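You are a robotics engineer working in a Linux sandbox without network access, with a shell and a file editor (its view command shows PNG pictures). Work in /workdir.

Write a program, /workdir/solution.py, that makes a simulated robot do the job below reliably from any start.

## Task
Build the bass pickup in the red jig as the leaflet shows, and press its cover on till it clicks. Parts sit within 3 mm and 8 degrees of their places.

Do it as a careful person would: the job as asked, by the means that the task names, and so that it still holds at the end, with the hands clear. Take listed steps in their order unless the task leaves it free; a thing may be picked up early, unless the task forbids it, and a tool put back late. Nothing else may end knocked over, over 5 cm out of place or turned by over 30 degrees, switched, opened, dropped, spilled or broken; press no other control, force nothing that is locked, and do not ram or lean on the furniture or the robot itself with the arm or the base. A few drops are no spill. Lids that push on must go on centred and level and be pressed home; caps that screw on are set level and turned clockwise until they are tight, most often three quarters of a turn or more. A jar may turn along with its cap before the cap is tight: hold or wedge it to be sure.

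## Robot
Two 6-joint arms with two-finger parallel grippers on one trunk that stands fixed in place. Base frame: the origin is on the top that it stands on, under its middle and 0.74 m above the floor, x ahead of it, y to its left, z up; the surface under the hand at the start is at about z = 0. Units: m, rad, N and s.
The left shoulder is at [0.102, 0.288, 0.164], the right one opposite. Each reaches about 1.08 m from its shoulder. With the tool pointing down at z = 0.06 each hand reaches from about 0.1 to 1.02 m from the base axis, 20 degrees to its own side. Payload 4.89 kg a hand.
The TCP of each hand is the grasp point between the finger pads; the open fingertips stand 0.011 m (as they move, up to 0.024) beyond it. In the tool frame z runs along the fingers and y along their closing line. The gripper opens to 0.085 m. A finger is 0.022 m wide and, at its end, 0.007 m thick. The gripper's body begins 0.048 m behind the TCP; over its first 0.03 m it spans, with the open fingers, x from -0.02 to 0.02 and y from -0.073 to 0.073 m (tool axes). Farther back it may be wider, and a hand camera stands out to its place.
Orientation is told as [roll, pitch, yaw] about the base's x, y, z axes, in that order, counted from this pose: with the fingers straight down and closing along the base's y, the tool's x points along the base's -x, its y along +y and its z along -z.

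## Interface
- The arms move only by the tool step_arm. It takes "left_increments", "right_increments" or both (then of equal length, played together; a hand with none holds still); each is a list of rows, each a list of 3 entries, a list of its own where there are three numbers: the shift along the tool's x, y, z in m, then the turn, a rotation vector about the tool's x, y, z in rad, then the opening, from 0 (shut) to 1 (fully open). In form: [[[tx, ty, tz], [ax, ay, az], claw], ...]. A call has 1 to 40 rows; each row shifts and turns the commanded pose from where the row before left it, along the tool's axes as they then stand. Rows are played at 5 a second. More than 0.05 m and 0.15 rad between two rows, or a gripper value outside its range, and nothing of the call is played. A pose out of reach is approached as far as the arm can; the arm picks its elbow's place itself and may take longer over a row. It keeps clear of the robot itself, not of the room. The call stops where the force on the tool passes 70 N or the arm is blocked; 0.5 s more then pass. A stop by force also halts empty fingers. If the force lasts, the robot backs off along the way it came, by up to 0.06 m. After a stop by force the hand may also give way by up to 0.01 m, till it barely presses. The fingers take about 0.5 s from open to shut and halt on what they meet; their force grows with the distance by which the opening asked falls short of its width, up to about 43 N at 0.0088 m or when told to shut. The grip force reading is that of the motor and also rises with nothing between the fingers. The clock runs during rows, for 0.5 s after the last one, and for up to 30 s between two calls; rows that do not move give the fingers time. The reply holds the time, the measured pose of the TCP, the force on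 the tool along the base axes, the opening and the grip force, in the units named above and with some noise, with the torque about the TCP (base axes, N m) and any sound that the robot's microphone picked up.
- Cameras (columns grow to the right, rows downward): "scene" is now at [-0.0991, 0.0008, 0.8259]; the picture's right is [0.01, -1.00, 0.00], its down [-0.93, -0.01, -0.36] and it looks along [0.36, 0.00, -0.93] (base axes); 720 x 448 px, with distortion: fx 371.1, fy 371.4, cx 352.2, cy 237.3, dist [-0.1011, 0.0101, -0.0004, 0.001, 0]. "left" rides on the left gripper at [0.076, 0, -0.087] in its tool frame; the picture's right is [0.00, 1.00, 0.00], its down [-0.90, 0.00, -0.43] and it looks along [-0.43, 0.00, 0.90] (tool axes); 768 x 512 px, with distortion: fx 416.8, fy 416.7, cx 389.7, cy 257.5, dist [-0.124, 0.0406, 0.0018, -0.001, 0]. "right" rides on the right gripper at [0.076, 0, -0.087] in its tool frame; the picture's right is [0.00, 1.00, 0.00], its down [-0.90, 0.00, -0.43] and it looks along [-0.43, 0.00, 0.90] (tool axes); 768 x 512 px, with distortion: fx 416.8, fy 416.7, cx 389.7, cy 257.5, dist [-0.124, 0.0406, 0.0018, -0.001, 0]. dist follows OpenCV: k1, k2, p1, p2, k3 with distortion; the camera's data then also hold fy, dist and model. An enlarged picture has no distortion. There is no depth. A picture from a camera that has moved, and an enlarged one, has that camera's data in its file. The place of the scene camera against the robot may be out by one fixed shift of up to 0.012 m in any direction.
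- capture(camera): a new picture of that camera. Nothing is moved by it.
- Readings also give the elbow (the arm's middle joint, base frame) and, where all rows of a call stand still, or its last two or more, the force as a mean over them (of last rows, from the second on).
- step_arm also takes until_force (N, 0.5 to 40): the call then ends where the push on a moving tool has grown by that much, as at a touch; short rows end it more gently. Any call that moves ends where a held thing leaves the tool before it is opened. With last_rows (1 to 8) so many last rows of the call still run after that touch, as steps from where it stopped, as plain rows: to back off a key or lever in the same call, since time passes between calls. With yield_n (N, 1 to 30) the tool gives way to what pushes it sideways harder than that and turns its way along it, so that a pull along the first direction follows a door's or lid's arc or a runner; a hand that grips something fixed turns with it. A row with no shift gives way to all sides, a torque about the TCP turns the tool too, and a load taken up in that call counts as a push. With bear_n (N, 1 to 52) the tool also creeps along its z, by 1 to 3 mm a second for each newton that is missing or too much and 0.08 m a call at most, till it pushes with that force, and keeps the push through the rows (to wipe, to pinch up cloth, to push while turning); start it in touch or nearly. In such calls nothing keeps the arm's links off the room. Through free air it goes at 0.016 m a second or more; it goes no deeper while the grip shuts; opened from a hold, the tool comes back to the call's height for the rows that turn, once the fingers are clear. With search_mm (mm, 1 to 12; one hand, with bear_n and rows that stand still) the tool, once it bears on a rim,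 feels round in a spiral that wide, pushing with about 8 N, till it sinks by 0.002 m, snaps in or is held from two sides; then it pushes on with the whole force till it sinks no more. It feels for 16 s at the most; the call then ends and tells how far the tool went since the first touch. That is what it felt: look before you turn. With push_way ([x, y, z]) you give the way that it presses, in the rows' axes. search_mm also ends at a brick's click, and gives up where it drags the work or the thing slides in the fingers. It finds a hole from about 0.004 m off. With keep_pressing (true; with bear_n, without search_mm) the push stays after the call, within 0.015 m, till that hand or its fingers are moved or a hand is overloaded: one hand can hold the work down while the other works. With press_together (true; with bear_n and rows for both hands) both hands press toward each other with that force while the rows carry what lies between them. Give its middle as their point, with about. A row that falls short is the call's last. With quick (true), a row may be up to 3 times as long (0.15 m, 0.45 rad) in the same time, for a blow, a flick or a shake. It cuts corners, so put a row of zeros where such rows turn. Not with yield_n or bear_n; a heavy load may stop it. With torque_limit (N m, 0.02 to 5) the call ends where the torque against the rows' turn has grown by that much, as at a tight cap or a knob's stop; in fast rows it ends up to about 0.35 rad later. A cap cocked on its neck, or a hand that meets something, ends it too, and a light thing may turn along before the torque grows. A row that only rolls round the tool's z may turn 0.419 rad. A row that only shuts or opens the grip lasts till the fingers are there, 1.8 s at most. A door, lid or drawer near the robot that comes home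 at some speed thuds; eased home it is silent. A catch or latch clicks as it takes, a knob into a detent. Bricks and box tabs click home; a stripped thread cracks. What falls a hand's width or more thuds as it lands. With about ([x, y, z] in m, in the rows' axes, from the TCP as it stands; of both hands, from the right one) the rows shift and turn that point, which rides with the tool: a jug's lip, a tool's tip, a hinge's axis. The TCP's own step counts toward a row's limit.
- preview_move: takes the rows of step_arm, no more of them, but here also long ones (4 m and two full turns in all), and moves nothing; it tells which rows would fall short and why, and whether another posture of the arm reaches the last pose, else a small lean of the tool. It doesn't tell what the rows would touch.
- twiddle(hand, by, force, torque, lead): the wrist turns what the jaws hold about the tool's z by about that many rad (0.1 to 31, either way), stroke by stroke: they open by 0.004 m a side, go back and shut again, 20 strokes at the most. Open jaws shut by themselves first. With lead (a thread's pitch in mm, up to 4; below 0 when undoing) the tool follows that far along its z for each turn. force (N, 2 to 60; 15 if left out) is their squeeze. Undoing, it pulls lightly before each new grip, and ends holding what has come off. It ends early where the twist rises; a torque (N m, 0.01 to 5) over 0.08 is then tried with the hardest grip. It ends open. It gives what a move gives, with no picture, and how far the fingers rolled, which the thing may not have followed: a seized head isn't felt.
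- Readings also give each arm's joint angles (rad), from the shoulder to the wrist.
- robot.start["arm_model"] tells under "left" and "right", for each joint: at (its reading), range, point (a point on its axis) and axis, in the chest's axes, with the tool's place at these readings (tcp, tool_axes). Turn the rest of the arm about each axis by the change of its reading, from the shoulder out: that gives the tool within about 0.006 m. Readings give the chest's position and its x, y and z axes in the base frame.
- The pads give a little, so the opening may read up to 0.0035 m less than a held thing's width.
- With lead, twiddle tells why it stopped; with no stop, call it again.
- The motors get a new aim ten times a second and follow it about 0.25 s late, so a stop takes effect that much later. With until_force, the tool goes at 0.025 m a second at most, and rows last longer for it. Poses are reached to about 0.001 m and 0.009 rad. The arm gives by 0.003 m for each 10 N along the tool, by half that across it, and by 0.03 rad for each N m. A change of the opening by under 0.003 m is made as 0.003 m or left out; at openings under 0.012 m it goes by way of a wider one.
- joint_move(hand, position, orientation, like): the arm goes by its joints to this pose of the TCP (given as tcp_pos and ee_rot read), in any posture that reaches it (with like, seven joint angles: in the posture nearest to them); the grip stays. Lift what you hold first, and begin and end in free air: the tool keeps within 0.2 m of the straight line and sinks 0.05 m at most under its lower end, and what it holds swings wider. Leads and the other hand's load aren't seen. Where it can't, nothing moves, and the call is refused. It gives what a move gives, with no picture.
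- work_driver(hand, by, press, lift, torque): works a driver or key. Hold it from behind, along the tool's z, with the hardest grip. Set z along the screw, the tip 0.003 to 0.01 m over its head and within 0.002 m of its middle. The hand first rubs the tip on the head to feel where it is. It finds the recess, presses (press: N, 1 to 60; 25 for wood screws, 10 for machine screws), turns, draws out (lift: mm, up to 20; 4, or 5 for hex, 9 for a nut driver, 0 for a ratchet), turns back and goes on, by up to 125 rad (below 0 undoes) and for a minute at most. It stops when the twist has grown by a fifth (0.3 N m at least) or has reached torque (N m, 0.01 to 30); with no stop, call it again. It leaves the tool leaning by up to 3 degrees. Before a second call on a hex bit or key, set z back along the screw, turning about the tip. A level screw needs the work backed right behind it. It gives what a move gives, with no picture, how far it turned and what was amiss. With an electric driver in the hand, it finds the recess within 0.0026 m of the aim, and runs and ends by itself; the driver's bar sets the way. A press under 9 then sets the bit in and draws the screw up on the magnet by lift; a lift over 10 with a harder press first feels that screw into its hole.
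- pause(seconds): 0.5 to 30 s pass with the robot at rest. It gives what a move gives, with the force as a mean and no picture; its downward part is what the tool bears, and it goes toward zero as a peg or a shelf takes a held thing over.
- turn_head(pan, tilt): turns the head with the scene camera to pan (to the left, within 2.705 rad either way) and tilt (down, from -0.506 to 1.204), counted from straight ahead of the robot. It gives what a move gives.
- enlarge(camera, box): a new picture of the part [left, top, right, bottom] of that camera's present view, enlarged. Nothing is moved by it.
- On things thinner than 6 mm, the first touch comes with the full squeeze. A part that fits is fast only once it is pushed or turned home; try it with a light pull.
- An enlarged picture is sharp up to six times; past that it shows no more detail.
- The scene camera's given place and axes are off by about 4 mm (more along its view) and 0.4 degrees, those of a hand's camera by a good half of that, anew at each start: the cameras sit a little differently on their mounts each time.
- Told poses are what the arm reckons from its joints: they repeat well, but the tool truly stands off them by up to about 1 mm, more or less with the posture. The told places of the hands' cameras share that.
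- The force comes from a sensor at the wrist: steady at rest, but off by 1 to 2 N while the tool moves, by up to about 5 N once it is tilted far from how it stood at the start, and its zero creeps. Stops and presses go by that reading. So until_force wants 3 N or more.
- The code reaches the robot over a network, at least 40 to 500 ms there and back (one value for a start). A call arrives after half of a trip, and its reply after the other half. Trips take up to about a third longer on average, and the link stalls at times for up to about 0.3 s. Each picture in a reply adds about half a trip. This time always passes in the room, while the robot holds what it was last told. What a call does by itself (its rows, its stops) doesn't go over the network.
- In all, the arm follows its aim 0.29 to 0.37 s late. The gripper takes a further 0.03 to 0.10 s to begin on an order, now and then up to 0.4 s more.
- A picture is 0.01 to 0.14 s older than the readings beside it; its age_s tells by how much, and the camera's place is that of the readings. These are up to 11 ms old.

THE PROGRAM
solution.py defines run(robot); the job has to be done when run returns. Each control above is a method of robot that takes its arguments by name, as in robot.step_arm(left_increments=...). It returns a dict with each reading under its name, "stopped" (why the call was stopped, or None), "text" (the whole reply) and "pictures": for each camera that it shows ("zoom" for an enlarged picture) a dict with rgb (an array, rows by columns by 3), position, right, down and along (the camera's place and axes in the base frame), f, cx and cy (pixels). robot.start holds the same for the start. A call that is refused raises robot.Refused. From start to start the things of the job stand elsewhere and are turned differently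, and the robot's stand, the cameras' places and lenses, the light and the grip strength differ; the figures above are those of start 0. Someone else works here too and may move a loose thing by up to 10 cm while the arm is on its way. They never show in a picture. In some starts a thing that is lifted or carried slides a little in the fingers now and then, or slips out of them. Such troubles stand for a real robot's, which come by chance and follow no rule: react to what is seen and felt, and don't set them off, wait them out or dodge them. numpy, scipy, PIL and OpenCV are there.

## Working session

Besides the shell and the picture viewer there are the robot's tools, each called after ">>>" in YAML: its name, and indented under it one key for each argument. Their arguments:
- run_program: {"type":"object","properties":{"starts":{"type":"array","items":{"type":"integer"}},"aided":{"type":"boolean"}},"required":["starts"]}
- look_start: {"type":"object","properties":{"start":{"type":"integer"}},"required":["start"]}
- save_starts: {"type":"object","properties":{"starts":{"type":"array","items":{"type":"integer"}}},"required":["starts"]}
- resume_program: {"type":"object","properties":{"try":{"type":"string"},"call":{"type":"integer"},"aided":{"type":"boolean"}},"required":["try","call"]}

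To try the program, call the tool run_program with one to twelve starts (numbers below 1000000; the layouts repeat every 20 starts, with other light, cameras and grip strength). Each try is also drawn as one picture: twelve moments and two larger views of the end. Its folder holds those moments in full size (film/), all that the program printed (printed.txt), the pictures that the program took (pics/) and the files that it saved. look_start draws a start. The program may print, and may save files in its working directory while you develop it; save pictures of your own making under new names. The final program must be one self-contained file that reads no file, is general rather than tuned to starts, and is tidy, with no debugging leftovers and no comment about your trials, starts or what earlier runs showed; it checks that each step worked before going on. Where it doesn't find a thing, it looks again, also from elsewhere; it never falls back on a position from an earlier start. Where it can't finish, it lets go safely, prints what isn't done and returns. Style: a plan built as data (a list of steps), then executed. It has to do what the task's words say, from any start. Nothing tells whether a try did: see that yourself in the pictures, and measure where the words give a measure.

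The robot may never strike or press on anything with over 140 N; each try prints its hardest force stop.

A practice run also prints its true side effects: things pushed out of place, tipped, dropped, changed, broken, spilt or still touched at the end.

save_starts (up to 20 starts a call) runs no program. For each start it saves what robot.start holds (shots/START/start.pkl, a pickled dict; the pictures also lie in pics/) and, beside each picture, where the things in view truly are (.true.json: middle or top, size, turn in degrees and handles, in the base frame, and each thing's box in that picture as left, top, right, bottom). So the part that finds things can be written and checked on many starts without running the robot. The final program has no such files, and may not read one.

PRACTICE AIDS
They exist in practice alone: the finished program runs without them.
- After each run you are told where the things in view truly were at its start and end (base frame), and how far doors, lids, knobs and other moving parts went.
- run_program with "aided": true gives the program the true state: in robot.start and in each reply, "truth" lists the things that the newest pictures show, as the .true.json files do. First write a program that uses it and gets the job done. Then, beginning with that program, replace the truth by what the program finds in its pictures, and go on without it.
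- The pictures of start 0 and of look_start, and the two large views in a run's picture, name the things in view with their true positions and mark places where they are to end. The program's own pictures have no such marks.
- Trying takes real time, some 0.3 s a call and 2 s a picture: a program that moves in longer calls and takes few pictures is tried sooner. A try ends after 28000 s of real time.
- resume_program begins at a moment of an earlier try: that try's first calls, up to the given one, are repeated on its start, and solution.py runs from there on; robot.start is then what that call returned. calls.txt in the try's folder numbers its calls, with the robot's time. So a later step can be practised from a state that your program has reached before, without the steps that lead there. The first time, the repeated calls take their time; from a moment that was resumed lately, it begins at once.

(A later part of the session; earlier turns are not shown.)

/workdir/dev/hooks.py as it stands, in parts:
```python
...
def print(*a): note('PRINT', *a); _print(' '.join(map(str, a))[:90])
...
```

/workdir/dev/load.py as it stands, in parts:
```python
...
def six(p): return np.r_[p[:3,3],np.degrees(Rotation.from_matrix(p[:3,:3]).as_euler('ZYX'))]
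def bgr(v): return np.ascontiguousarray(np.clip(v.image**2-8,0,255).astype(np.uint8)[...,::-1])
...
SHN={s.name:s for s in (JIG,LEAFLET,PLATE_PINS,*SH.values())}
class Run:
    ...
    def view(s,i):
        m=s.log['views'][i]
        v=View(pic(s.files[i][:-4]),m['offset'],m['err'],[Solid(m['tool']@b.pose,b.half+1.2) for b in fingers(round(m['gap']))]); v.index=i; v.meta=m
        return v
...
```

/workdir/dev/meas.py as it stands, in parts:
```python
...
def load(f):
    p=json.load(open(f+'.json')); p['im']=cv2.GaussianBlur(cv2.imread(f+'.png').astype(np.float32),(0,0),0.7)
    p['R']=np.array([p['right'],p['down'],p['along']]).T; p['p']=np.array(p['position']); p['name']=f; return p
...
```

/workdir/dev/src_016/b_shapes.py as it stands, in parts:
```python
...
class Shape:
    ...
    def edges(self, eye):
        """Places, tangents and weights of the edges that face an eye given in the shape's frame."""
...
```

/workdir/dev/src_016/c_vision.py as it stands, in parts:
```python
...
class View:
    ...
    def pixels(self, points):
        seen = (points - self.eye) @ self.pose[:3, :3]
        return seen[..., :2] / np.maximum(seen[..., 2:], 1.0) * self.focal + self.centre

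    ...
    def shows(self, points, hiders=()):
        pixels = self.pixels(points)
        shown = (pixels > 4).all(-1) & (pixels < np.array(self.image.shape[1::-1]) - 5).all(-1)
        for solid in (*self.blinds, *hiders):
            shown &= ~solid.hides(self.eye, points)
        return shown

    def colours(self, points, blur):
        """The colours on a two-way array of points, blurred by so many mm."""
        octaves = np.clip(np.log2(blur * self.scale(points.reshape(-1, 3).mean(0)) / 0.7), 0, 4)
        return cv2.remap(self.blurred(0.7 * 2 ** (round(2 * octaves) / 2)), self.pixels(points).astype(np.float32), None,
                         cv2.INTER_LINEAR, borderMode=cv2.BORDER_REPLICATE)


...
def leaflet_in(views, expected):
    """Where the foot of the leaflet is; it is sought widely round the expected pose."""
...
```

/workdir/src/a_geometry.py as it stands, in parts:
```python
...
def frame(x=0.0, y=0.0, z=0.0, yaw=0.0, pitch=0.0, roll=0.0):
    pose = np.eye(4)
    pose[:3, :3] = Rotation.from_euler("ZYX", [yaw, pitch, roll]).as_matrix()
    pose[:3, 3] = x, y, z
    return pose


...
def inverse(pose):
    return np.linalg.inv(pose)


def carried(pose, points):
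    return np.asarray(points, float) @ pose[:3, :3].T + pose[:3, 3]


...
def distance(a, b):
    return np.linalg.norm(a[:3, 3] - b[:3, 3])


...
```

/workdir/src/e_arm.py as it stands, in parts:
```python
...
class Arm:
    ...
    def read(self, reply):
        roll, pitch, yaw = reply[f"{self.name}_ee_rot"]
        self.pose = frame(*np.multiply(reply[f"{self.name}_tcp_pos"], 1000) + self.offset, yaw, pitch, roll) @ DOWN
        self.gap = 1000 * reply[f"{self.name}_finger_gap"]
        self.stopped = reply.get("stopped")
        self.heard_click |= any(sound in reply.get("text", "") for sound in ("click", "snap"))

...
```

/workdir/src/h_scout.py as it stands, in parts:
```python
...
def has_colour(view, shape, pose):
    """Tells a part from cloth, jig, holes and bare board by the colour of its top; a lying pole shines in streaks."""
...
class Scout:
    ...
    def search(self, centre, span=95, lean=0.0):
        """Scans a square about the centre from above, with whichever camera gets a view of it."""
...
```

View /workdir/dev/m.png

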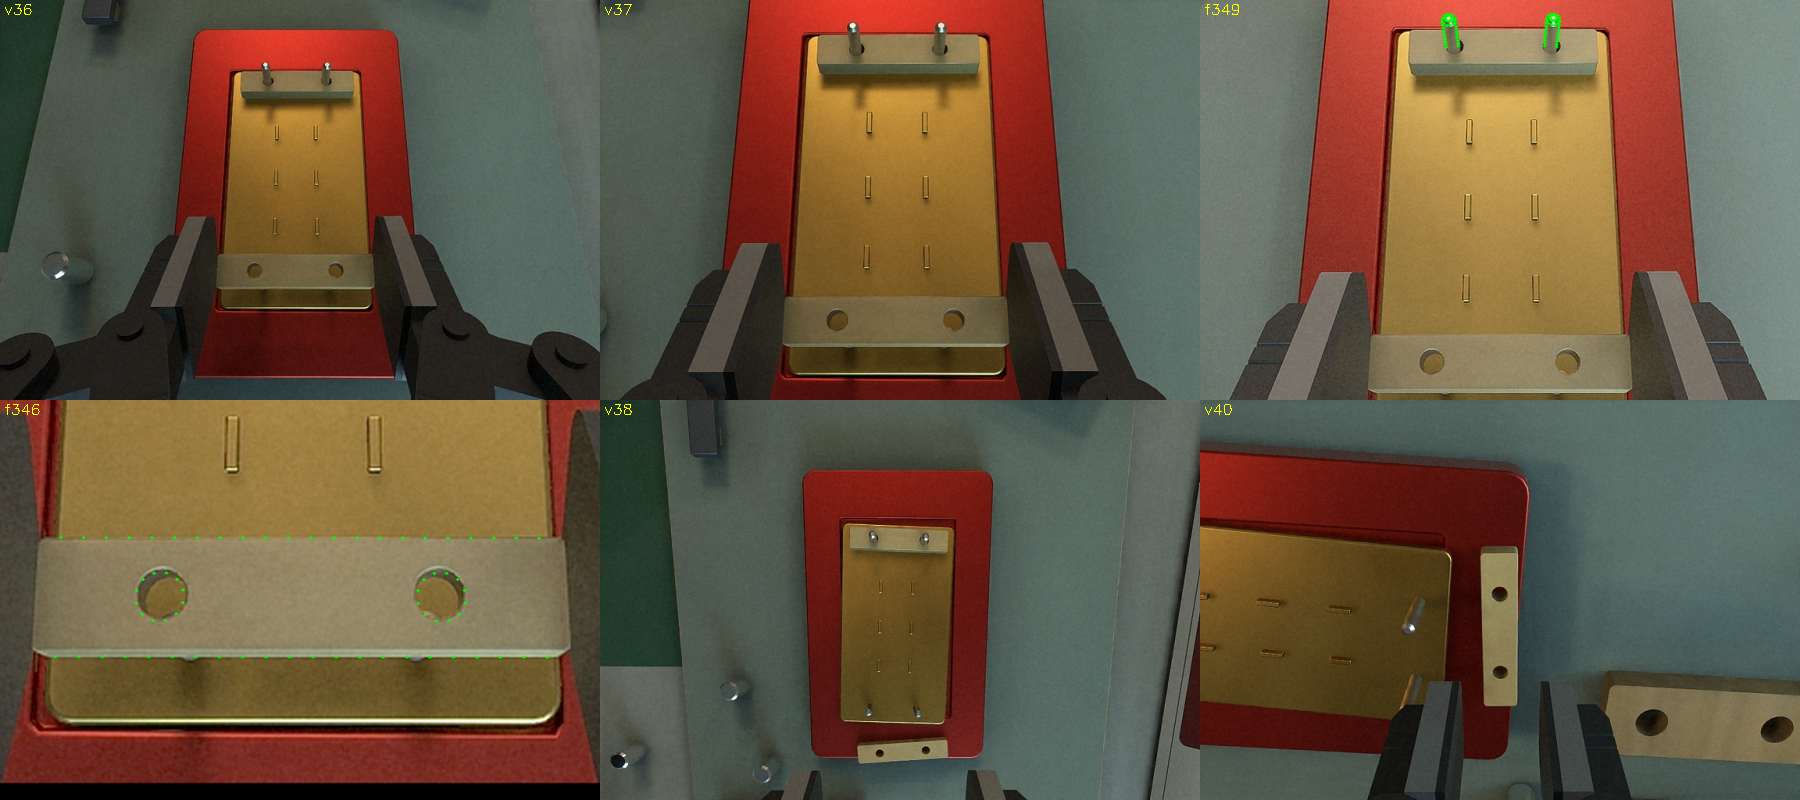

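```bash
cd /workdir; export OMP_NUM_THREADS=1 OPENBLAS_NUM_THREADS=1; cat > dev/stats.py <<'E'
import sys,re,glob,collections,numpy as np
S=collections.defaultdict(list)
for d in sum((glob.glob(f'/workdir/runs/{a}*') for a in sys.argv[1:]),[]):
    try: L=open(d+'/notes.txt').read().split('\n')
    except FileNotFoundError: continue
    step=None;pecks=collections.Counter()
    for l in L:
        if m:=re.search(r'STEP (\w+) (\w+)',l): step=m[1] if m[1] in('pole','cover','baseplate','alnico') else m[2]; full=l
        if m:=re.search(r'(line_up|is_in_seat|follow_jig|check_jig) (.*?) (0\.\d\d) \[',l): S[(m[1],m[2],step)].append(float(m[3]))
        if m:=re.search(r'height_felt (\S+)',l): S[('height',step)].append(float(m[1]))
        if "'until_force': 3}" in l: pecks[(step,full)]+=1
    for (st,_),n in pecks.items(): S[('pecks',st)].append(n)
for k,v in sorted(S.items(),key=str):
    v=np.sort(v); print(k,len(v),'low',v[:4].round(2),'med %.2f'%np.median(v),'high',v[-4:].round(2))
E
python3 dev/stats.py 018_start{13,4,5,6,8,15,16,2}; for s in 13 4 5 6 8 15 16 2; do echo "== $s"; grep -hE "approach False|PRINT|PREVIEW" runs/018_start$s/notes.txt | cut -c1-150 | head -9; done
cat > /tmp/mem.py <<'E'
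exec(open('/workdir/dev/load.py').read())
import resource
r=Run('/workdir/runs/018_start2'); print(resource.getrusage(0).ru_maxrss/1e3)
vs=[r.view(1),r.view(2)]; t=time.time(); m=leaflet_in(vs,frame(330,40,16,np.pi/2)@frame(70,-150,-16)); print(six(m.pose),m.score,time.time()-t,resource.getrusage(0).ru_maxrss/1e3)
E
python3 /tmp/mem.py
```

```text
('check_jig', 'jig', 'baseplate') 1 low [0.82] med 0.82 high [0.82]
('check_jig', 'jig', 'coil') 1 low [0.87] med 0.87 high [0.87]
('check_jig', 'jig', 'pole') 3 low [0.85 0.85 0.9 ] med 0.85 high [0.85 0.85 0.9 ]
('follow_jig', 'jig', 'alnico') 16 low [0.83 0.83 0.83 0.84] med 0.85 high [0.87 0.87 0.87 0.88]
('follow_jig', 'jig', 'baseplate') 17 low [0.82 0.82 0.83 0.84] med 0.86 high [0.89 0.9  0.99 0.99]
('follow_jig', 'jig', 'coil') 32 low [0.84 0.84 0.85 0.85] med 0.87 high [0.9  0.91 0.91 0.92]
('follow_jig', 'jig', 'cover') 6 low [0.86 0.86 0.87 0.89] med 0.88 high [0.87 0.89 0.9  0.9 ]
('follow_jig', 'jig', 'pole') 117 low [0.82 0.83 0.84 0.84] med 0.88 high [0.92 0.93 0.93 0.94]
('follow_jig', 'jig', 'spacer') 32 low [0.78 0.81 0.81 0.82] med 0.84 high [0.88 0.88 0.89 0.93]
('height', 'alnico') 8 low [-0.19 -0.08  0.02  0.1 ] med 0.15 high [0.2  0.22 0.41 0.52]
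('height', 'baseplate') 11 low [0.5 0.5 0.7 0.7] med 0.80 high [0.9 2.1 2.1 2.1]
('height', 'coil') 16 low [0.11 0.2  0.2  0.21] med 0.32 high [0.41 0.42 0.5  0.51]
('height', 'cover') 7 low [-0.1  0.1  0.3  1.2] med 1.20 high [1.2 1.2 1.5 1.5]
('height', 'pole') 58 low [0.07 0.11 0.11 0.11] med 0.39 high [0.53 0.53 0.63 0.71]
('height', 'spacer') 16 low [0.11 0.35 0.35 0.37] med 0.45 high [0.63 0.64 0.65 0.73]
('is_in_seat', "baseplate's pins", 'baseplate') 8 low [0.66 0.67 0.67 0.69] med 0.69 high [0.69 0.7  0.71 0.72]
('is_in_seat', 'alnico bar', 'alnico') 8 low [0.76 0.77 0.81 0.81] med 0.82 high [0.84 0.84 0.85 0.86]
('is_in_seat', 'coil', 'coil') 16 low [0.85 0.85 0.86 0.86] med 0.89 high [0.9  0.91 0.91 0.91]
('is_in_seat', 'cover', 'cover') 3 low [0.83 0.83 0.84] med 0.83 high [0.83 0.83 0.84]
('is_in_seat', 'pole piece', 'pole') 58 low [0.82 0.84 0.84 0.84] med 0.87 high [0.9  0.9  0.9  0.91]
('is_in_seat', 'spacer', 'spacer') 16 low [0.73 0.75 0.75 0.76] med 0.77 high [0.78 0.78 0.78 0.78]
('line_up', "baseplate's pins", 'alnico') 8 low [0.5  0.51 0.53 0.53] med 0.54 high [0.55 0.59 0.61 0.62]
('line_up', "baseplate's pins", 'coil') 16 low [0.51 0.52 0.56 0.59] med 0.61 high [0.68 0.7  0.71 0.74]
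('line_up', "baseplate's pins", 'cover') 3 low [0. 0. 0.] med 0.00 high [0. 0. 0.]
('line_up', "baseplate's pins", 'spacer') 16 low [0.66 0.7  0.71 0.71] med 0.76 high [0.8  0.8  0.81 0.81]
('line_up', 'coil', 'pole') 59 low [0.65 0.73 0.74 0.74] med 0.84 high [0.92 0.92 0.93 0.94]
('pecks', 'alnico') 8 low [1 1 1 1] med 1.00 high [1 1 1 1]
('pecks', 'baseplate') 8 low [1 1 1 1] med 1.00 high [1 2 3 4]
('pecks', 'coil') 16 low [1 1 1 1] med 1.00 high [2 3 5 5]
('pecks', 'cover') 3 low [1 1 1] med 1.00 high [1 1 1]
('pecks', 'pole') 58 low [1 1 1 1] med 1.00 high [2 2 3 5]
('pecks', 'spacer') 16 low [1 1 1 1] med 1.00 high [1 1 1 2]
== 13
 255  503.3 approach False v53 coil [313.32, -80.84, 15.0, 90.09, 0.0, 0.0] 0.85 right w23 open35 tilt0 hold[0.0, 0.0, 24.28]
 296  575.6 approach False v60 pole piece [239.11, 2.11, 40.09, 0.0, 0.01, 0.0] 0.48 right w9.5 open21.5 tilt0 hold[0.0, 0.0, 27.15]
 382  741.0 PRINT pole piece 4 into the front coil: the pole piece slipped out
== 4
 133  289.6 PRINT baseplate into the jig: the baseplate is not home
 493  944.7 approach False v98 pole piece [252.08, -66.96, 29.02, 0.0, -0.0, 0.0] 0.51 right w9.5 open21.5 tilt0 hold[0.0, 0.0, 24.15]
== 5
 263  449.8 approach False v55 pole piece [267.06, -204.43, 20.02, -0.0, 0.0, 0.0] 0.70 right w9.5 open21.5 tilt0 hold[0.0, 0.0, 24.15]
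 294  507.5 approach False v62 pole piece [155.54, -269.4, 10.99, -0.0, 0.0, -0.0] 0.68 right w9.5 open21.5 tilt11 hold[4.15, 2.4, 23.67]
 451  745.4 approach False v94 pole piece [284.5, -200.24, 13.74, 92.31, 90.0, 2.61] 0.41 right w22 open34 tilt23 hold[-22.39, 6.85, 0.0]
 459  770.1 approach False v96 pole piece [155.38, -269.22, 11.0, -0.0, 0.0, -0.0] 0.65 right w9.5 open21.5 tilt11 hold[4.15, 2.4, 23.67]
 466  788.8 approach False v98 pole piece [155.67, -269.36, 11.0, -0.0, 0.0, -0.0] 0.67 right w9.5 open21.5 tilt11 hold[4.15, 2.4, 23.67]
 473  807.8 approach False v100 pole piece [155.68, -269.41, 10.99, -0.0, 0.0, -0.0] 0.65 right w9.5 open21.5 tilt11 hold[4.15, 2.4, 23.67]
== 6
 238  382.3 approach False v51 coil [414.5, -134.91, 14.99, 90.06, 0.0, -0.0] 0.68 right w23 open35 tilt0 hold[0.0, 0.0, 24.28]
 500  778.1 PRINT The pickup is built and its cover has clicked home.
== 8
 353  603.6 approach False v73 pole piece [188.85, -362.97, 10.99, 0.0, -0.01, -0.0] 0.67 right w9.5 open21.5 tilt23 hold[8.14, 4.7, 25.24]
 385  657.1 approach False v80 pole piece [149.94, -199.25, 10.99, 0.0, 0.0, 0.0] 0.58 right w9.5 open21.5 tilt11 hold[2.4, 4.15, 23.67]
 392  671.2 approach False v82 pole piece [217.5, -266.56, 20.0, -0.0, -0.0, 0.0] 0.59 right w9.5 open21.5 tilt11 hold[2.4, 4.15, 23.67]
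 424  722.7 approach False v89 pole piece [298.15, -167.49, 19.99, -0.0, -0.0, -0.0] 0.56 right w9.5 open21.5 tilt0 hold[0.0, 0.0, 24.15]
 456  792.1 approach False v96 pole piece [188.25, -363.33, 11.0, 0.0, -0.0, -0.0] 0.63 right w9.5 open21.5 tilt23 hold[8.14, 4.7, 25.24]
 463  804.7 approach False v98 pole piece [220.28, -264.49, 11.06, -0.0, 0.02, -0.02] 0.58 right w9.5 open21.5 tilt11 hold[4.15, 2.4, 23.67]
 470  832.3 approach False v100 pole piece [188.48, -363.17, 11.0, 0.0, 0.0, -0.0] 0.60 right w9.5 open21.5 tilt23 hold[8.14, 4.7, 25.24]
 477  846.0 approach False v102 pole piece [217.48, -266.03, 20.05, -0.0, 0.0, -0.01] 0.60 right w9.5 open21.5 tilt11 hold[4.15, 2.4, 26.67]
 484  858.7 approach False v104 pole piece [220.18, -264.45, 11.04, -0.0, 0.03, -0.01] 0.60 right w9.5 open21.5 tilt11 hold[4.15, 2.4, 23.67]
== 15
 292  556.5 PRINT pole piece 2 into the front coil: the pole piece slipped out
 399  758.7 approach False v79 pole piece [275.13, -363.54, 11.0, 0.0, -0.0, -0.0] 0.65 right w9.5 open21.5 tilt11 hold[2.4, 4.15, 23.67]
 431  821.9 approach False v86 pole piece [218.88, -339.75, 4.75, -88.1, 90.0, -178.24] 0.40 right w9.5 open21.5 tilt34 hold[-22.29, -0.0, 12.56]
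 438  835.2 approach False v88 pole piece [297.28, -256.98, 20.01, -0.0, -0.0, -0.0] 0.57 right w9.5 open21.5 tilt0 hold[0.0, 0.0, 24.15]
 445  848.7 approach False v90 pole piece [299.48, -178.68, 29.0, -0.0, 0.0, -0.0] 0.63 right w9.5 open21.5 tilt0 hold[0.0, 0.0, 24.15]
 452  863.9 approach False v92 pole piece [274.9, -363.66, 11.01, 0.0, -0.0, 0.0] 0.55 right w9.5 open21.5 tilt11 hold[2.4, 4.15, 23.67]
 500  962.2 approach False v101 pole piece [275.33, -363.38, 11.0, -0.0, 0.0, -0.0] 0.53 right w9.5 open21.5 tilt11 hold[2.4, 4.15, 23.67]
== 16
 221  368.9 PRINT front coil onto its pins: the fingers met something on their way to the coil
 539  856.8 PRINT The pickup is built and its cover has clicked home.
== 2
 419  736.2 PRINT pole piece 3 into the rear coil: the pole piece has slid too far in the fingers
 518  915.2 PRINT The pickup is built and its cover has clicked home.
99.42
[481.35  88.51  -0.5   91.03   0.     0.  ] 0.5413160937442287 2.054791212081909 1070.88
```

```bash
cd /workdir; export OMP_NUM_THREADS=1 OPENBLAS_NUM_THREADS=1; cat > dev/t_rej.py <<'E'
exec(open('/workdir/dev/load.py').read())
import re,ast
ims=[]
for d in sys.argv[1:]:
    r=Run(d); seen=set()
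    for l in r.log['notes']:
        m=re.search(r'approach False v(\d+) ([a-z ]+) (\[.*?\]) ',l)
        if not m: continue
        p=ast.literal_eval(m[3]); key=tuple(np.round(np.array(p[:2])/8))
        if key in seen: continue
        seen.add(key); sh=SHN[m[2]]; pose=frame(*p[:3],*np.radians(p[3:])); k=int(m[1])
        if r.log['views'][k]['tag']=='search': k-=1
        v=r.view(k); F=[f for f in r.log['fits'] if f['views']==[k] and f['shape']==sh.name and distance(f['pose'],pose)<15]
        best=max(F,key=lambda f:f['score']) if F else None; q=best['pose'] if best else pose
        along,across=np.meshgrid(np.linspace(-0.7,0.7,9),np.linspace(-0.7,0.7,9))
        c=v.colours(carried(q,np.stack((along*.8,across,1+0*along),-1)*sh.half),0.3); R,G,B=2*np.log(np.median(c,(0,1)))
        sur=v.colours(q[:3,3]+35*np.stack([along,across,0*along],-1),1)
        print(r.start,'v',k,sh.name[:4],p[:3],'best %.2f'%(best['score'] if best else 0),(q-pose)[:3,3].round(1),'warm %.2f green %.2f bright %.2f'%(R-B,G-(R+B)/2,np.median(c)/np.median(sur)),has_colour(v,sh,q))
        im=bgr(v); im=np.clip((im/255.)**0.7*255,0,255).astype(np.uint8); S=300
        P=v.pixels(carried(q,sh.rims[:,:3])); lo,hi=P.min(0)-50,P.max(0)+50; c=(lo+hi)/2; kk=min(S/(hi-lo)[0],S/(hi-lo)[1])
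        im=cv2.warpAffine(im,np.array([[kk,0,S/2-kk*c[0]],[0,kk,S/2-kk*c[1]]]),(S,S),flags=cv2.INTER_CUBIC)
        Q,_,w=sh.edges(carried(inverse(q),v.eye)); Q=carried(q,Q[w>0])
        for u in (v.pixels(Q[v.shows(Q)])-c)*kk+(S/2,S/2): cv2.circle(im,(int(u[0]*16),int(u[1]*16)),10,(0,255,0),-1,16,4)
        cv2.putText(im,f"{r.start} v{k}",(4,14),0,0.5,(0,255,255),1); ims.append(im)
ims=ims[:18]
while len(ims)%6: ims.append(ims[0]*0)
cv2.imwrite('/workdir/dev/m.png',np.vstack([np.hstack(ims[i:i+6]) for i in range(0,len(ims),6)]))
E
python3 dev/t_rej.py runs/018_start{5,8,15,6,13}
```

```text
5 v 55 pole [267.06, -204.43, 20.02] best 0.70 [ 0. -0. -0.] warm -0.02 green 0.02 bright 1.03 True
5 v 61 pole [155.54, -269.4, 10.99] best 0.85 [-0.4 -0.3 -0. ] warm -0.31 green 0.05 bright 0.51 False
5 v 93 pole [284.5, -200.24, 13.74] best 0.23 [-5.3 -4.8  6.3] warm 0.27 green 0.13 bright 0.83 True
8 v 72 pole [188.85, -362.97, 10.99] best 0.85 [-0.9 -0.5  0.2] warm -0.27 green 0.06 bright 0.56 False
8 v 79 pole [149.94, -199.25, 10.99] best 0.80 [ 0.6  0.3 -0. ] warm -0.01 green 0.01 bright 0.57 False
8 v 81 pole [217.5, -266.56, 20.0] best 0.84 [ 0.2  0.6 -0. ] warm -0.01 green 0.03 bright 0.58 False
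8 v 88 pole [298.15, -167.49, 19.99] best 0.12 [ 0.6 -4.2  9. ] warm 0.41 green 0.09 bright 0.99 False
8 v 97 pole [220.28, -264.49, 11.06] best 0.82 [-2.1 -1.5  8.9] warm 0.06 green 0.01 bright 0.82 True
15 v 78 pole [275.13, -363.54, 11.0] best 0.84 [0.2 0.6 0. ] warm -0.08 green 0.03 bright 0.54 False
15 v 85 pole [218.88, -339.75, 4.75] best 0.85 [-1.1 -0.9 -0.1] warm -0.03 green 0.07 bright 0.68 True
15 v 87 pole [297.28, -256.98, 20.01] best 0.35 [-6.2 -2.7  8.8] warm 0.34 green 0.11 bright 0.56 False
15 v 89 pole [299.48, -178.68, 29.0] best 0.18 [0.1 0.5 0. ] warm 0.44 green 0.10 bright 1.11 False
6 v 50 coil [414.5, -134.91, 14.99] best 0.07 [ 0.2 -0.   0. ] warm -0.18 green 0.10 bright 1.00 True
13 v 52 coil [313.32, -80.84, 15.0] best 0.90 [-7.5 -0.5  0.1] warm 0.08 green -0.03 bright 0.87 True
13 v 59 pole [239.11, 2.11, 40.09] best 0.28 [-5.2 -1.8 12.1] warm -0.02 green -0.02 bright 1.02 True
```

View /workdir/dev/m.png

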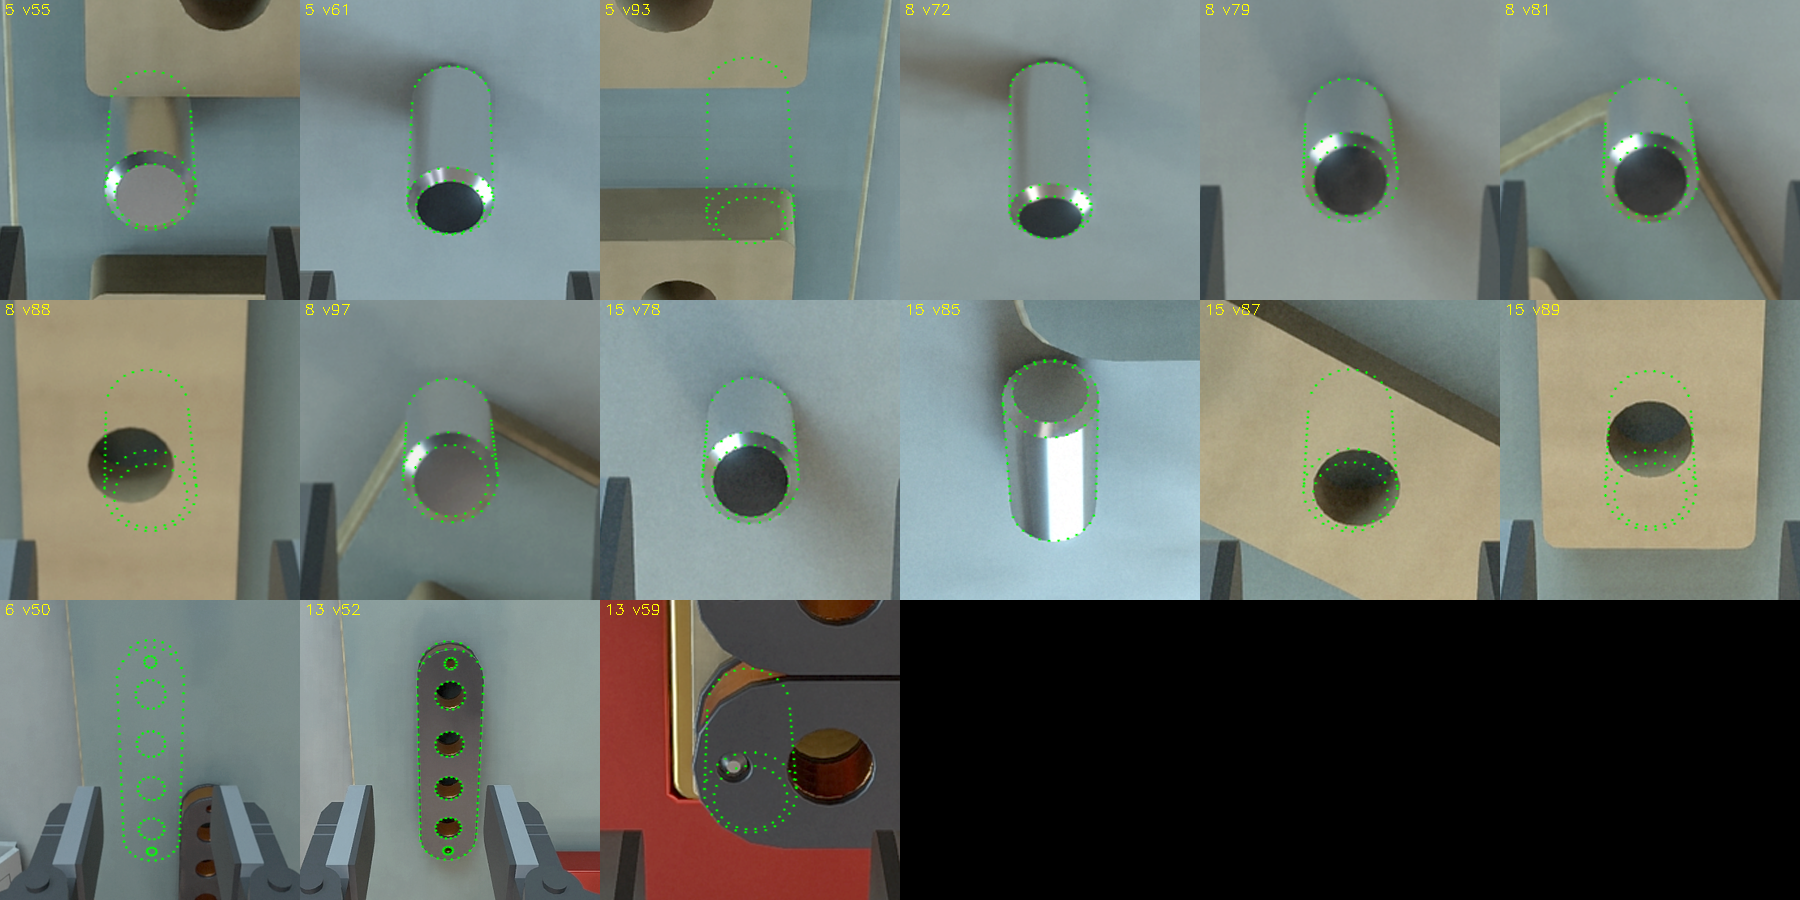

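```bash
cd /workdir && ls && wc -l src/*.py && cat src/a_geometry.py src/b_shapes.py
```

```text
dev
pics
runs
shots
solution.py
src
start0
  151 src/a_geometry.py
   86 src/b_shapes.py
  225 src/c_vision.py
  123 src/d_robot.py
  104 src/e_arm.py
  120 src/f_bench.py
  140 src/g_pilot.py
  270 src/h_scout.py
  189 src/i_grasp.py
  255 src/j_builder.py
 1663 total
"""Builds the bass pickup in the red jig, as the leaflet shows, and presses its cover on.

The hand cameras find the jig and the parts by fitting edge models of them. Each grasp and each
path is checked against a model of the bench, and each step is checked by touch and by sight.
Lengths are in mm, angles in rad, and a pose is a 4 x 4 matrix.
"""
import itertools
from contextlib import suppress
from dataclasses import dataclass, field
from functools import lru_cache

import cv2
import numpy as np
from scipy import fft
from scipy.optimize import least_squares
from scipy.spatial import ConvexHull
from scipy.spatial.transform import Rotation


class Setback(Exception):
    """An attempt has failed; the step may be tried again."""


# ---------------------------------------------------------------- geometry

def frame(x=0.0, y=0.0, z=0.0, yaw=0.0, pitch=0.0, roll=0.0):
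    pose = np.eye(4)
    pose[:3, :3] = Rotation.from_euler("ZYX", [yaw, pitch, roll]).as_matrix()
    pose[:3, 3] = x, y, z
    return pose


def twisted(twist):
    """The pose given by a shift and a rotation vector."""
    pose = np.eye(4)
    pose[:3, :3] = Rotation.from_rotvec(twist[3:]).as_matrix()
    pose[:3, 3] = twist[:3]
    return pose


def twist_of(pose):
    return np.r_[pose[:3, 3], Rotation.from_matrix(pose[:3, :3]).as_rotvec()]


def inverse(pose):
    return np.linalg.inv(pose)


def carried(pose, points):
    return np.asarray(points, float) @ pose[:3, :3].T + pose[:3, 3]


def shifted(pose, shift):
    moved = pose.copy()
    moved[:3, 3] += shift
    return moved


def raised(pose, height):
    return shifted(pose, (0, 0, height))


def yaw_of(pose):
    return np.arctan2(pose[1, 0], pose[0, 0])


def tilt_of(pose):
    return np.arccos(np.clip(abs(pose[2, 2]), 0, 1))


def levelled(pose):
    return frame(*pose[:3, 3], yaw=yaw_of(pose))


def distance(a, b):
    return np.linalg.norm(a[:3, 3] - b[:3, 3])


def nearest_of(poses, pose):
    """Of poses at one place, the one that is turned most like this one."""
    return max(poses, key=lambda other: np.trace(other[:3, :3].T @ pose[:3, :3]))


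def unit(vectors):
    return vectors / np.maximum(np.linalg.norm(vectors, axis=-1, keepdims=True), 1e-9)


def line_between(a, b, step, turn=0.13):
    """Poses on the straight way from a to b, without a."""
    twist = twist_of(inverse(a) @ b)
    count = int(np.ceil(max(np.linalg.norm(twist[:3]) / step, np.linalg.norm(twist[3:]) / turn, 1)))
    return [a @ twisted(twist * k / count) for k in range(1, count + 1)]


@dataclass(eq=False)
class Solid:
    """A block about the origin of its pose; its upright edges may be rounded."""
    pose: np.ndarray
    half: np.ndarray
    corner: float = 0.0

    def moved(self, pose):
        return Solid(pose @ self.pose, self.half, self.corner)

    def distance_to(self, points):
        out = np.abs((points - self.pose[:3, 3]) @ self.pose[:3, :3]) - self.half
        x, y, z = out[..., 0] + self.corner, out[..., 1] + self.corner, out[..., 2]
        flat = np.hypot(np.maximum(x, 0), np.maximum(y, 0)) + np.minimum(np.maximum(x, y), 0) - self.corner
        return np.hypot(np.maximum(flat, 0), np.maximum(z, 0)) + np.minimum(np.maximum(flat, z), 0)

    def hides(self, eye, points):
        """Tells for each point whether the block lies between it and the eye."""
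        start = (eye - self.pose[:3, 3]) @ self.pose[:3, :3]
        way = (points - eye) @ self.pose[:3, :3] + 1e-9
        a, b = (-self.half - start) / way, (self.half - start) / way
        enters, leaves = np.minimum(a, b).max(-1), np.maximum(a, b).min(-1)
        return (enters < leaves) & (enters < 0.99) & (leaves > 0)

    def skin(self, spacing):
        """Points on the surface, as balls of no radius."""
        axes = [np.linspace(-h, h, int(np.ceil(2 * h / spacing)) + 1) for h in self.half]
        points = np.stack(np.meshgrid(*axes), -1).reshape(-1, 3)
        points = points[(np.abs(points) > self.half - 1e-6).any(1)]
        core = np.clip(points[:, :2], self.corner - self.half[:2], self.half[:2] - self.corner)
        beyond = points[:, :2] - core
        points[:, :2] = core + unit(beyond) * np.minimum(np.linalg.norm(beyond, axis=1), self.corner)[:, None]
        return np.c_[carried(self.pose, points), np.zeros(len(points))]


def block(xs, ys, zs, corner=0.0):
    low, high = np.sort(np.array([xs, ys, zs], float)).T
    return Solid(frame(*(low + high) / 2), (high - low) / 2, corner)


def strut(a, b, width, thickness):
    """A block from point a to point b of the y-z plane."""
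    (ya, za), (yb, zb) = a, b
    pose = frame(0, (ya + yb) / 2, (za + zb) / 2, roll=np.arctan2(zb - za, yb - ya))
    return Solid(pose, np.array([width, np.hypot(yb - ya, zb - za) + thickness, thickness]) / 2)


def clearance(balls, solids, enough=40.0):
    """The least distance between the balls (x, y, z, radius) and the solids."""
    balls = balls.reshape(-1, 4)
    low, high = (balls[:, :3] - balls[:, 3:]).min(0), (balls[:, :3] + balls[:, 3:]).max(0)
    least = enough
    for solid in solids:
        span = np.abs(solid.pose[:3, :3]) @ solid.half + max(least, 0)
        if (solid.pose[:3, 3] + span > low).all() and (solid.pose[:3, 3] - span < high).all():
            least = min(least, (solid.distance_to(balls[:, :3]) - balls[:, 3]).min())
    return least


# ---------------------------------------------------------------- what the things look like

def rim(half, corner, z, slopes, at=(0, 0), weight=1.0, spacing=2.5, bevel=0.0):
    """Edge points round a rounded rectangle: place, tangent, the normals of both faces, weight, bevel.

    The slopes tell in degrees how far those normals point upward.
    """
    angles = (np.arange(257) + 0.5) * np.pi / 128
    outward = np.c_[np.cos(angles), np.sin(angles)]
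    line = np.sign(outward) * (np.array(half[:2]) - corner) + corner * outward + at
    run = np.r_[0, np.cumsum(np.linalg.norm(np.diff(line, axis=0), axis=1))]
    count = max(4 * round(run[-1] / spacing / 4), 12)
    x, y, angle = (np.interp((np.arange(count) + 0.5) * run[-1] / count, run, v) for v in (*line.T, angles))
    cos, sin, one = np.cos(angle), np.sin(angle), np.ones(count)
    faces = [np.c_[cos * np.cos(s), sin * np.cos(s), one * np.sin(s)] for s in np.radians(slopes)]
    end_bonus = 0.6 * (half[0] / half[1] - 1) * cos ** 8
    return np.c_[x, y, z * one, -sin, cos, 0 * one, faces[0], faces[1], weight * (1 + end_bonus), bevel * one]


def ring(radius, z, slopes=(90, 90), at=(0, 0), weight=1.0, spacing=2.0, bevel=0.0):
    return rim((radius, radius), radius, z, slopes, at, weight, spacing, bevel)


@dataclass(eq=False)
class Shape:
    """A kind of thing, about the middle of its body, with x along its length.

    Posts are upright round rods, given as x, y, radius, foot and top.
    """
    name: str
    half: np.ndarray
    corner: float
    rims: np.ndarray
    solids: list
    posts: tuple = ()

    @property
    def is_round(self):
        return self.half[0] == self.corner

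    def edges(self, eye):
        """Places, tangents and weights of the edges that face an eye given in the shape's frame."""
        places, tangents, one, other, weights, bevels = np.split(self.rims, [3, 6, 9, 12, 13], axis=1)
        a, b = ((unit(eye - places) * face).sum(1, keepdims=True) for face in (one, other))
        crest = unit(np.where(a * b > 0, one + other, np.abs(b) * one + np.abs(a) * other))
        edges = [np.c_[places + bevels * (crest - one - other), tangents, weights][np.maximum(a, b)[:, 0] > 0.08]]
        for x, y, radius, foot, top in self.posts:
            out_x, out_y = unit(eye[:2] - (x, y)) * radius
            edges.append([(x - out_y * side, y + out_x * side, z, 0, 0, 1, 0.7)
                          for side in (-1, 1) for z in np.linspace(foot, top, 13)])
        edges = np.vstack(edges)
        return edges[:, :3], edges[:, 3:6], edges[:, 6]


def prism(name, size, corner, bevel, holes=(), marks=(), extras=(), posts=(), foot_weight=0.3):
    half = np.array(size) / 2
    spacing = max(half[0] / 15, 2.0)
    rims = [rim(half, corner, half[2], (90, 0), spacing=spacing, bevel=bevel),
            rim(half, corner, -half[2], (-90, 0), weight=foot_weight, spacing=spacing, bevel=bevel),
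            *(ring(radius, half[2], at=(x, y)) for x, y, radius in holes), *marks]
    return Shape(name, half, corner, np.vstack(rims), [Solid(np.eye(4), half, corner), *extras], posts)


PINS = [(x, y) for x in (-40, 40) for y in (-12, 12)]
POLE_XS = (-28.5, -9.5, 9.5, 28.5)
RECESS = 2.4

JIG = prism("jig", (139.0, 89.2, 14), 7, 0, foot_weight=0,
            marks=[rim((49, 28), 1, 7, (90, 90), weight=0.5, spacing=4.5)])
PLATE = prism("baseplate", (96, 54, 2.5), 3, 0.6, posts=[(x, y, 1.5, 3, 18) for x, y in PINS],
              marks=[ring(radius, z, slopes, pin, 0.5) for pin in PINS for radius, z, slopes in ((0.8, 19.25, (90, 45)), (1.5, 18.55, (45, 0)))],
              extras=[*(block((x - 1.5, x + 1.5), (y - 1.5, y + 1.5), (1.25, 19.25), 1.5) for x, y in PINS),
                      *(block((-23, 23), (y - 0.6, y + 0.6), (1.25, 2.25)) for y in (-7.8, 7.8))])
PLATE_PINS = Shape("baseplate's pins", PLATE.half, PLATE.corner, PLATE.rims[PLATE.rims[:, 2] > 5], PLATE.solids, PLATE.posts)
SPACER = prism("spacer", (46, 10, 6), 1, 0.2, holes=[(x, 0, 2.05) for x in (-12, 12)])
BAR = prism("alnico bar", (68, 13, 6), 1, 0.6)
COIL = prism("coil", (90, 23, 12), 11.5, 0.3, holes=[(x, 0, 5.2) for x in POLE_XS] + [(x, 0, 2.0) for x in (-40, 40)])
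COVER = prism("cover", (96, 54, 22), 4, 0.5, holes=[(x, y, 5.5) for x in POLE_XS for y in (-12, 12)])
POLE = Shape("pole piece", np.array([4.75, 4.75, 11]), 4.75,
             np.vstack([ring(radius, side * z, side * np.array(slopes), spacing=1.0) for side in (-1, 1)
                        for radius, z, slopes in ((3.75, 11, (90, 45)), (4.75, 10, (45, 0)))]),
             [Solid(np.eye(4), np.array([4.75, 4.75, 11]), 4.75)], [(0, 0, 4.75, -9, 9)])
LEAFLET = prism("leaflet", (420, 302, 2), 1, 0, foot_weight=0)
LEAFLET_LEAN = frame(0, -76, 134, roll=-np.radians(60))
```

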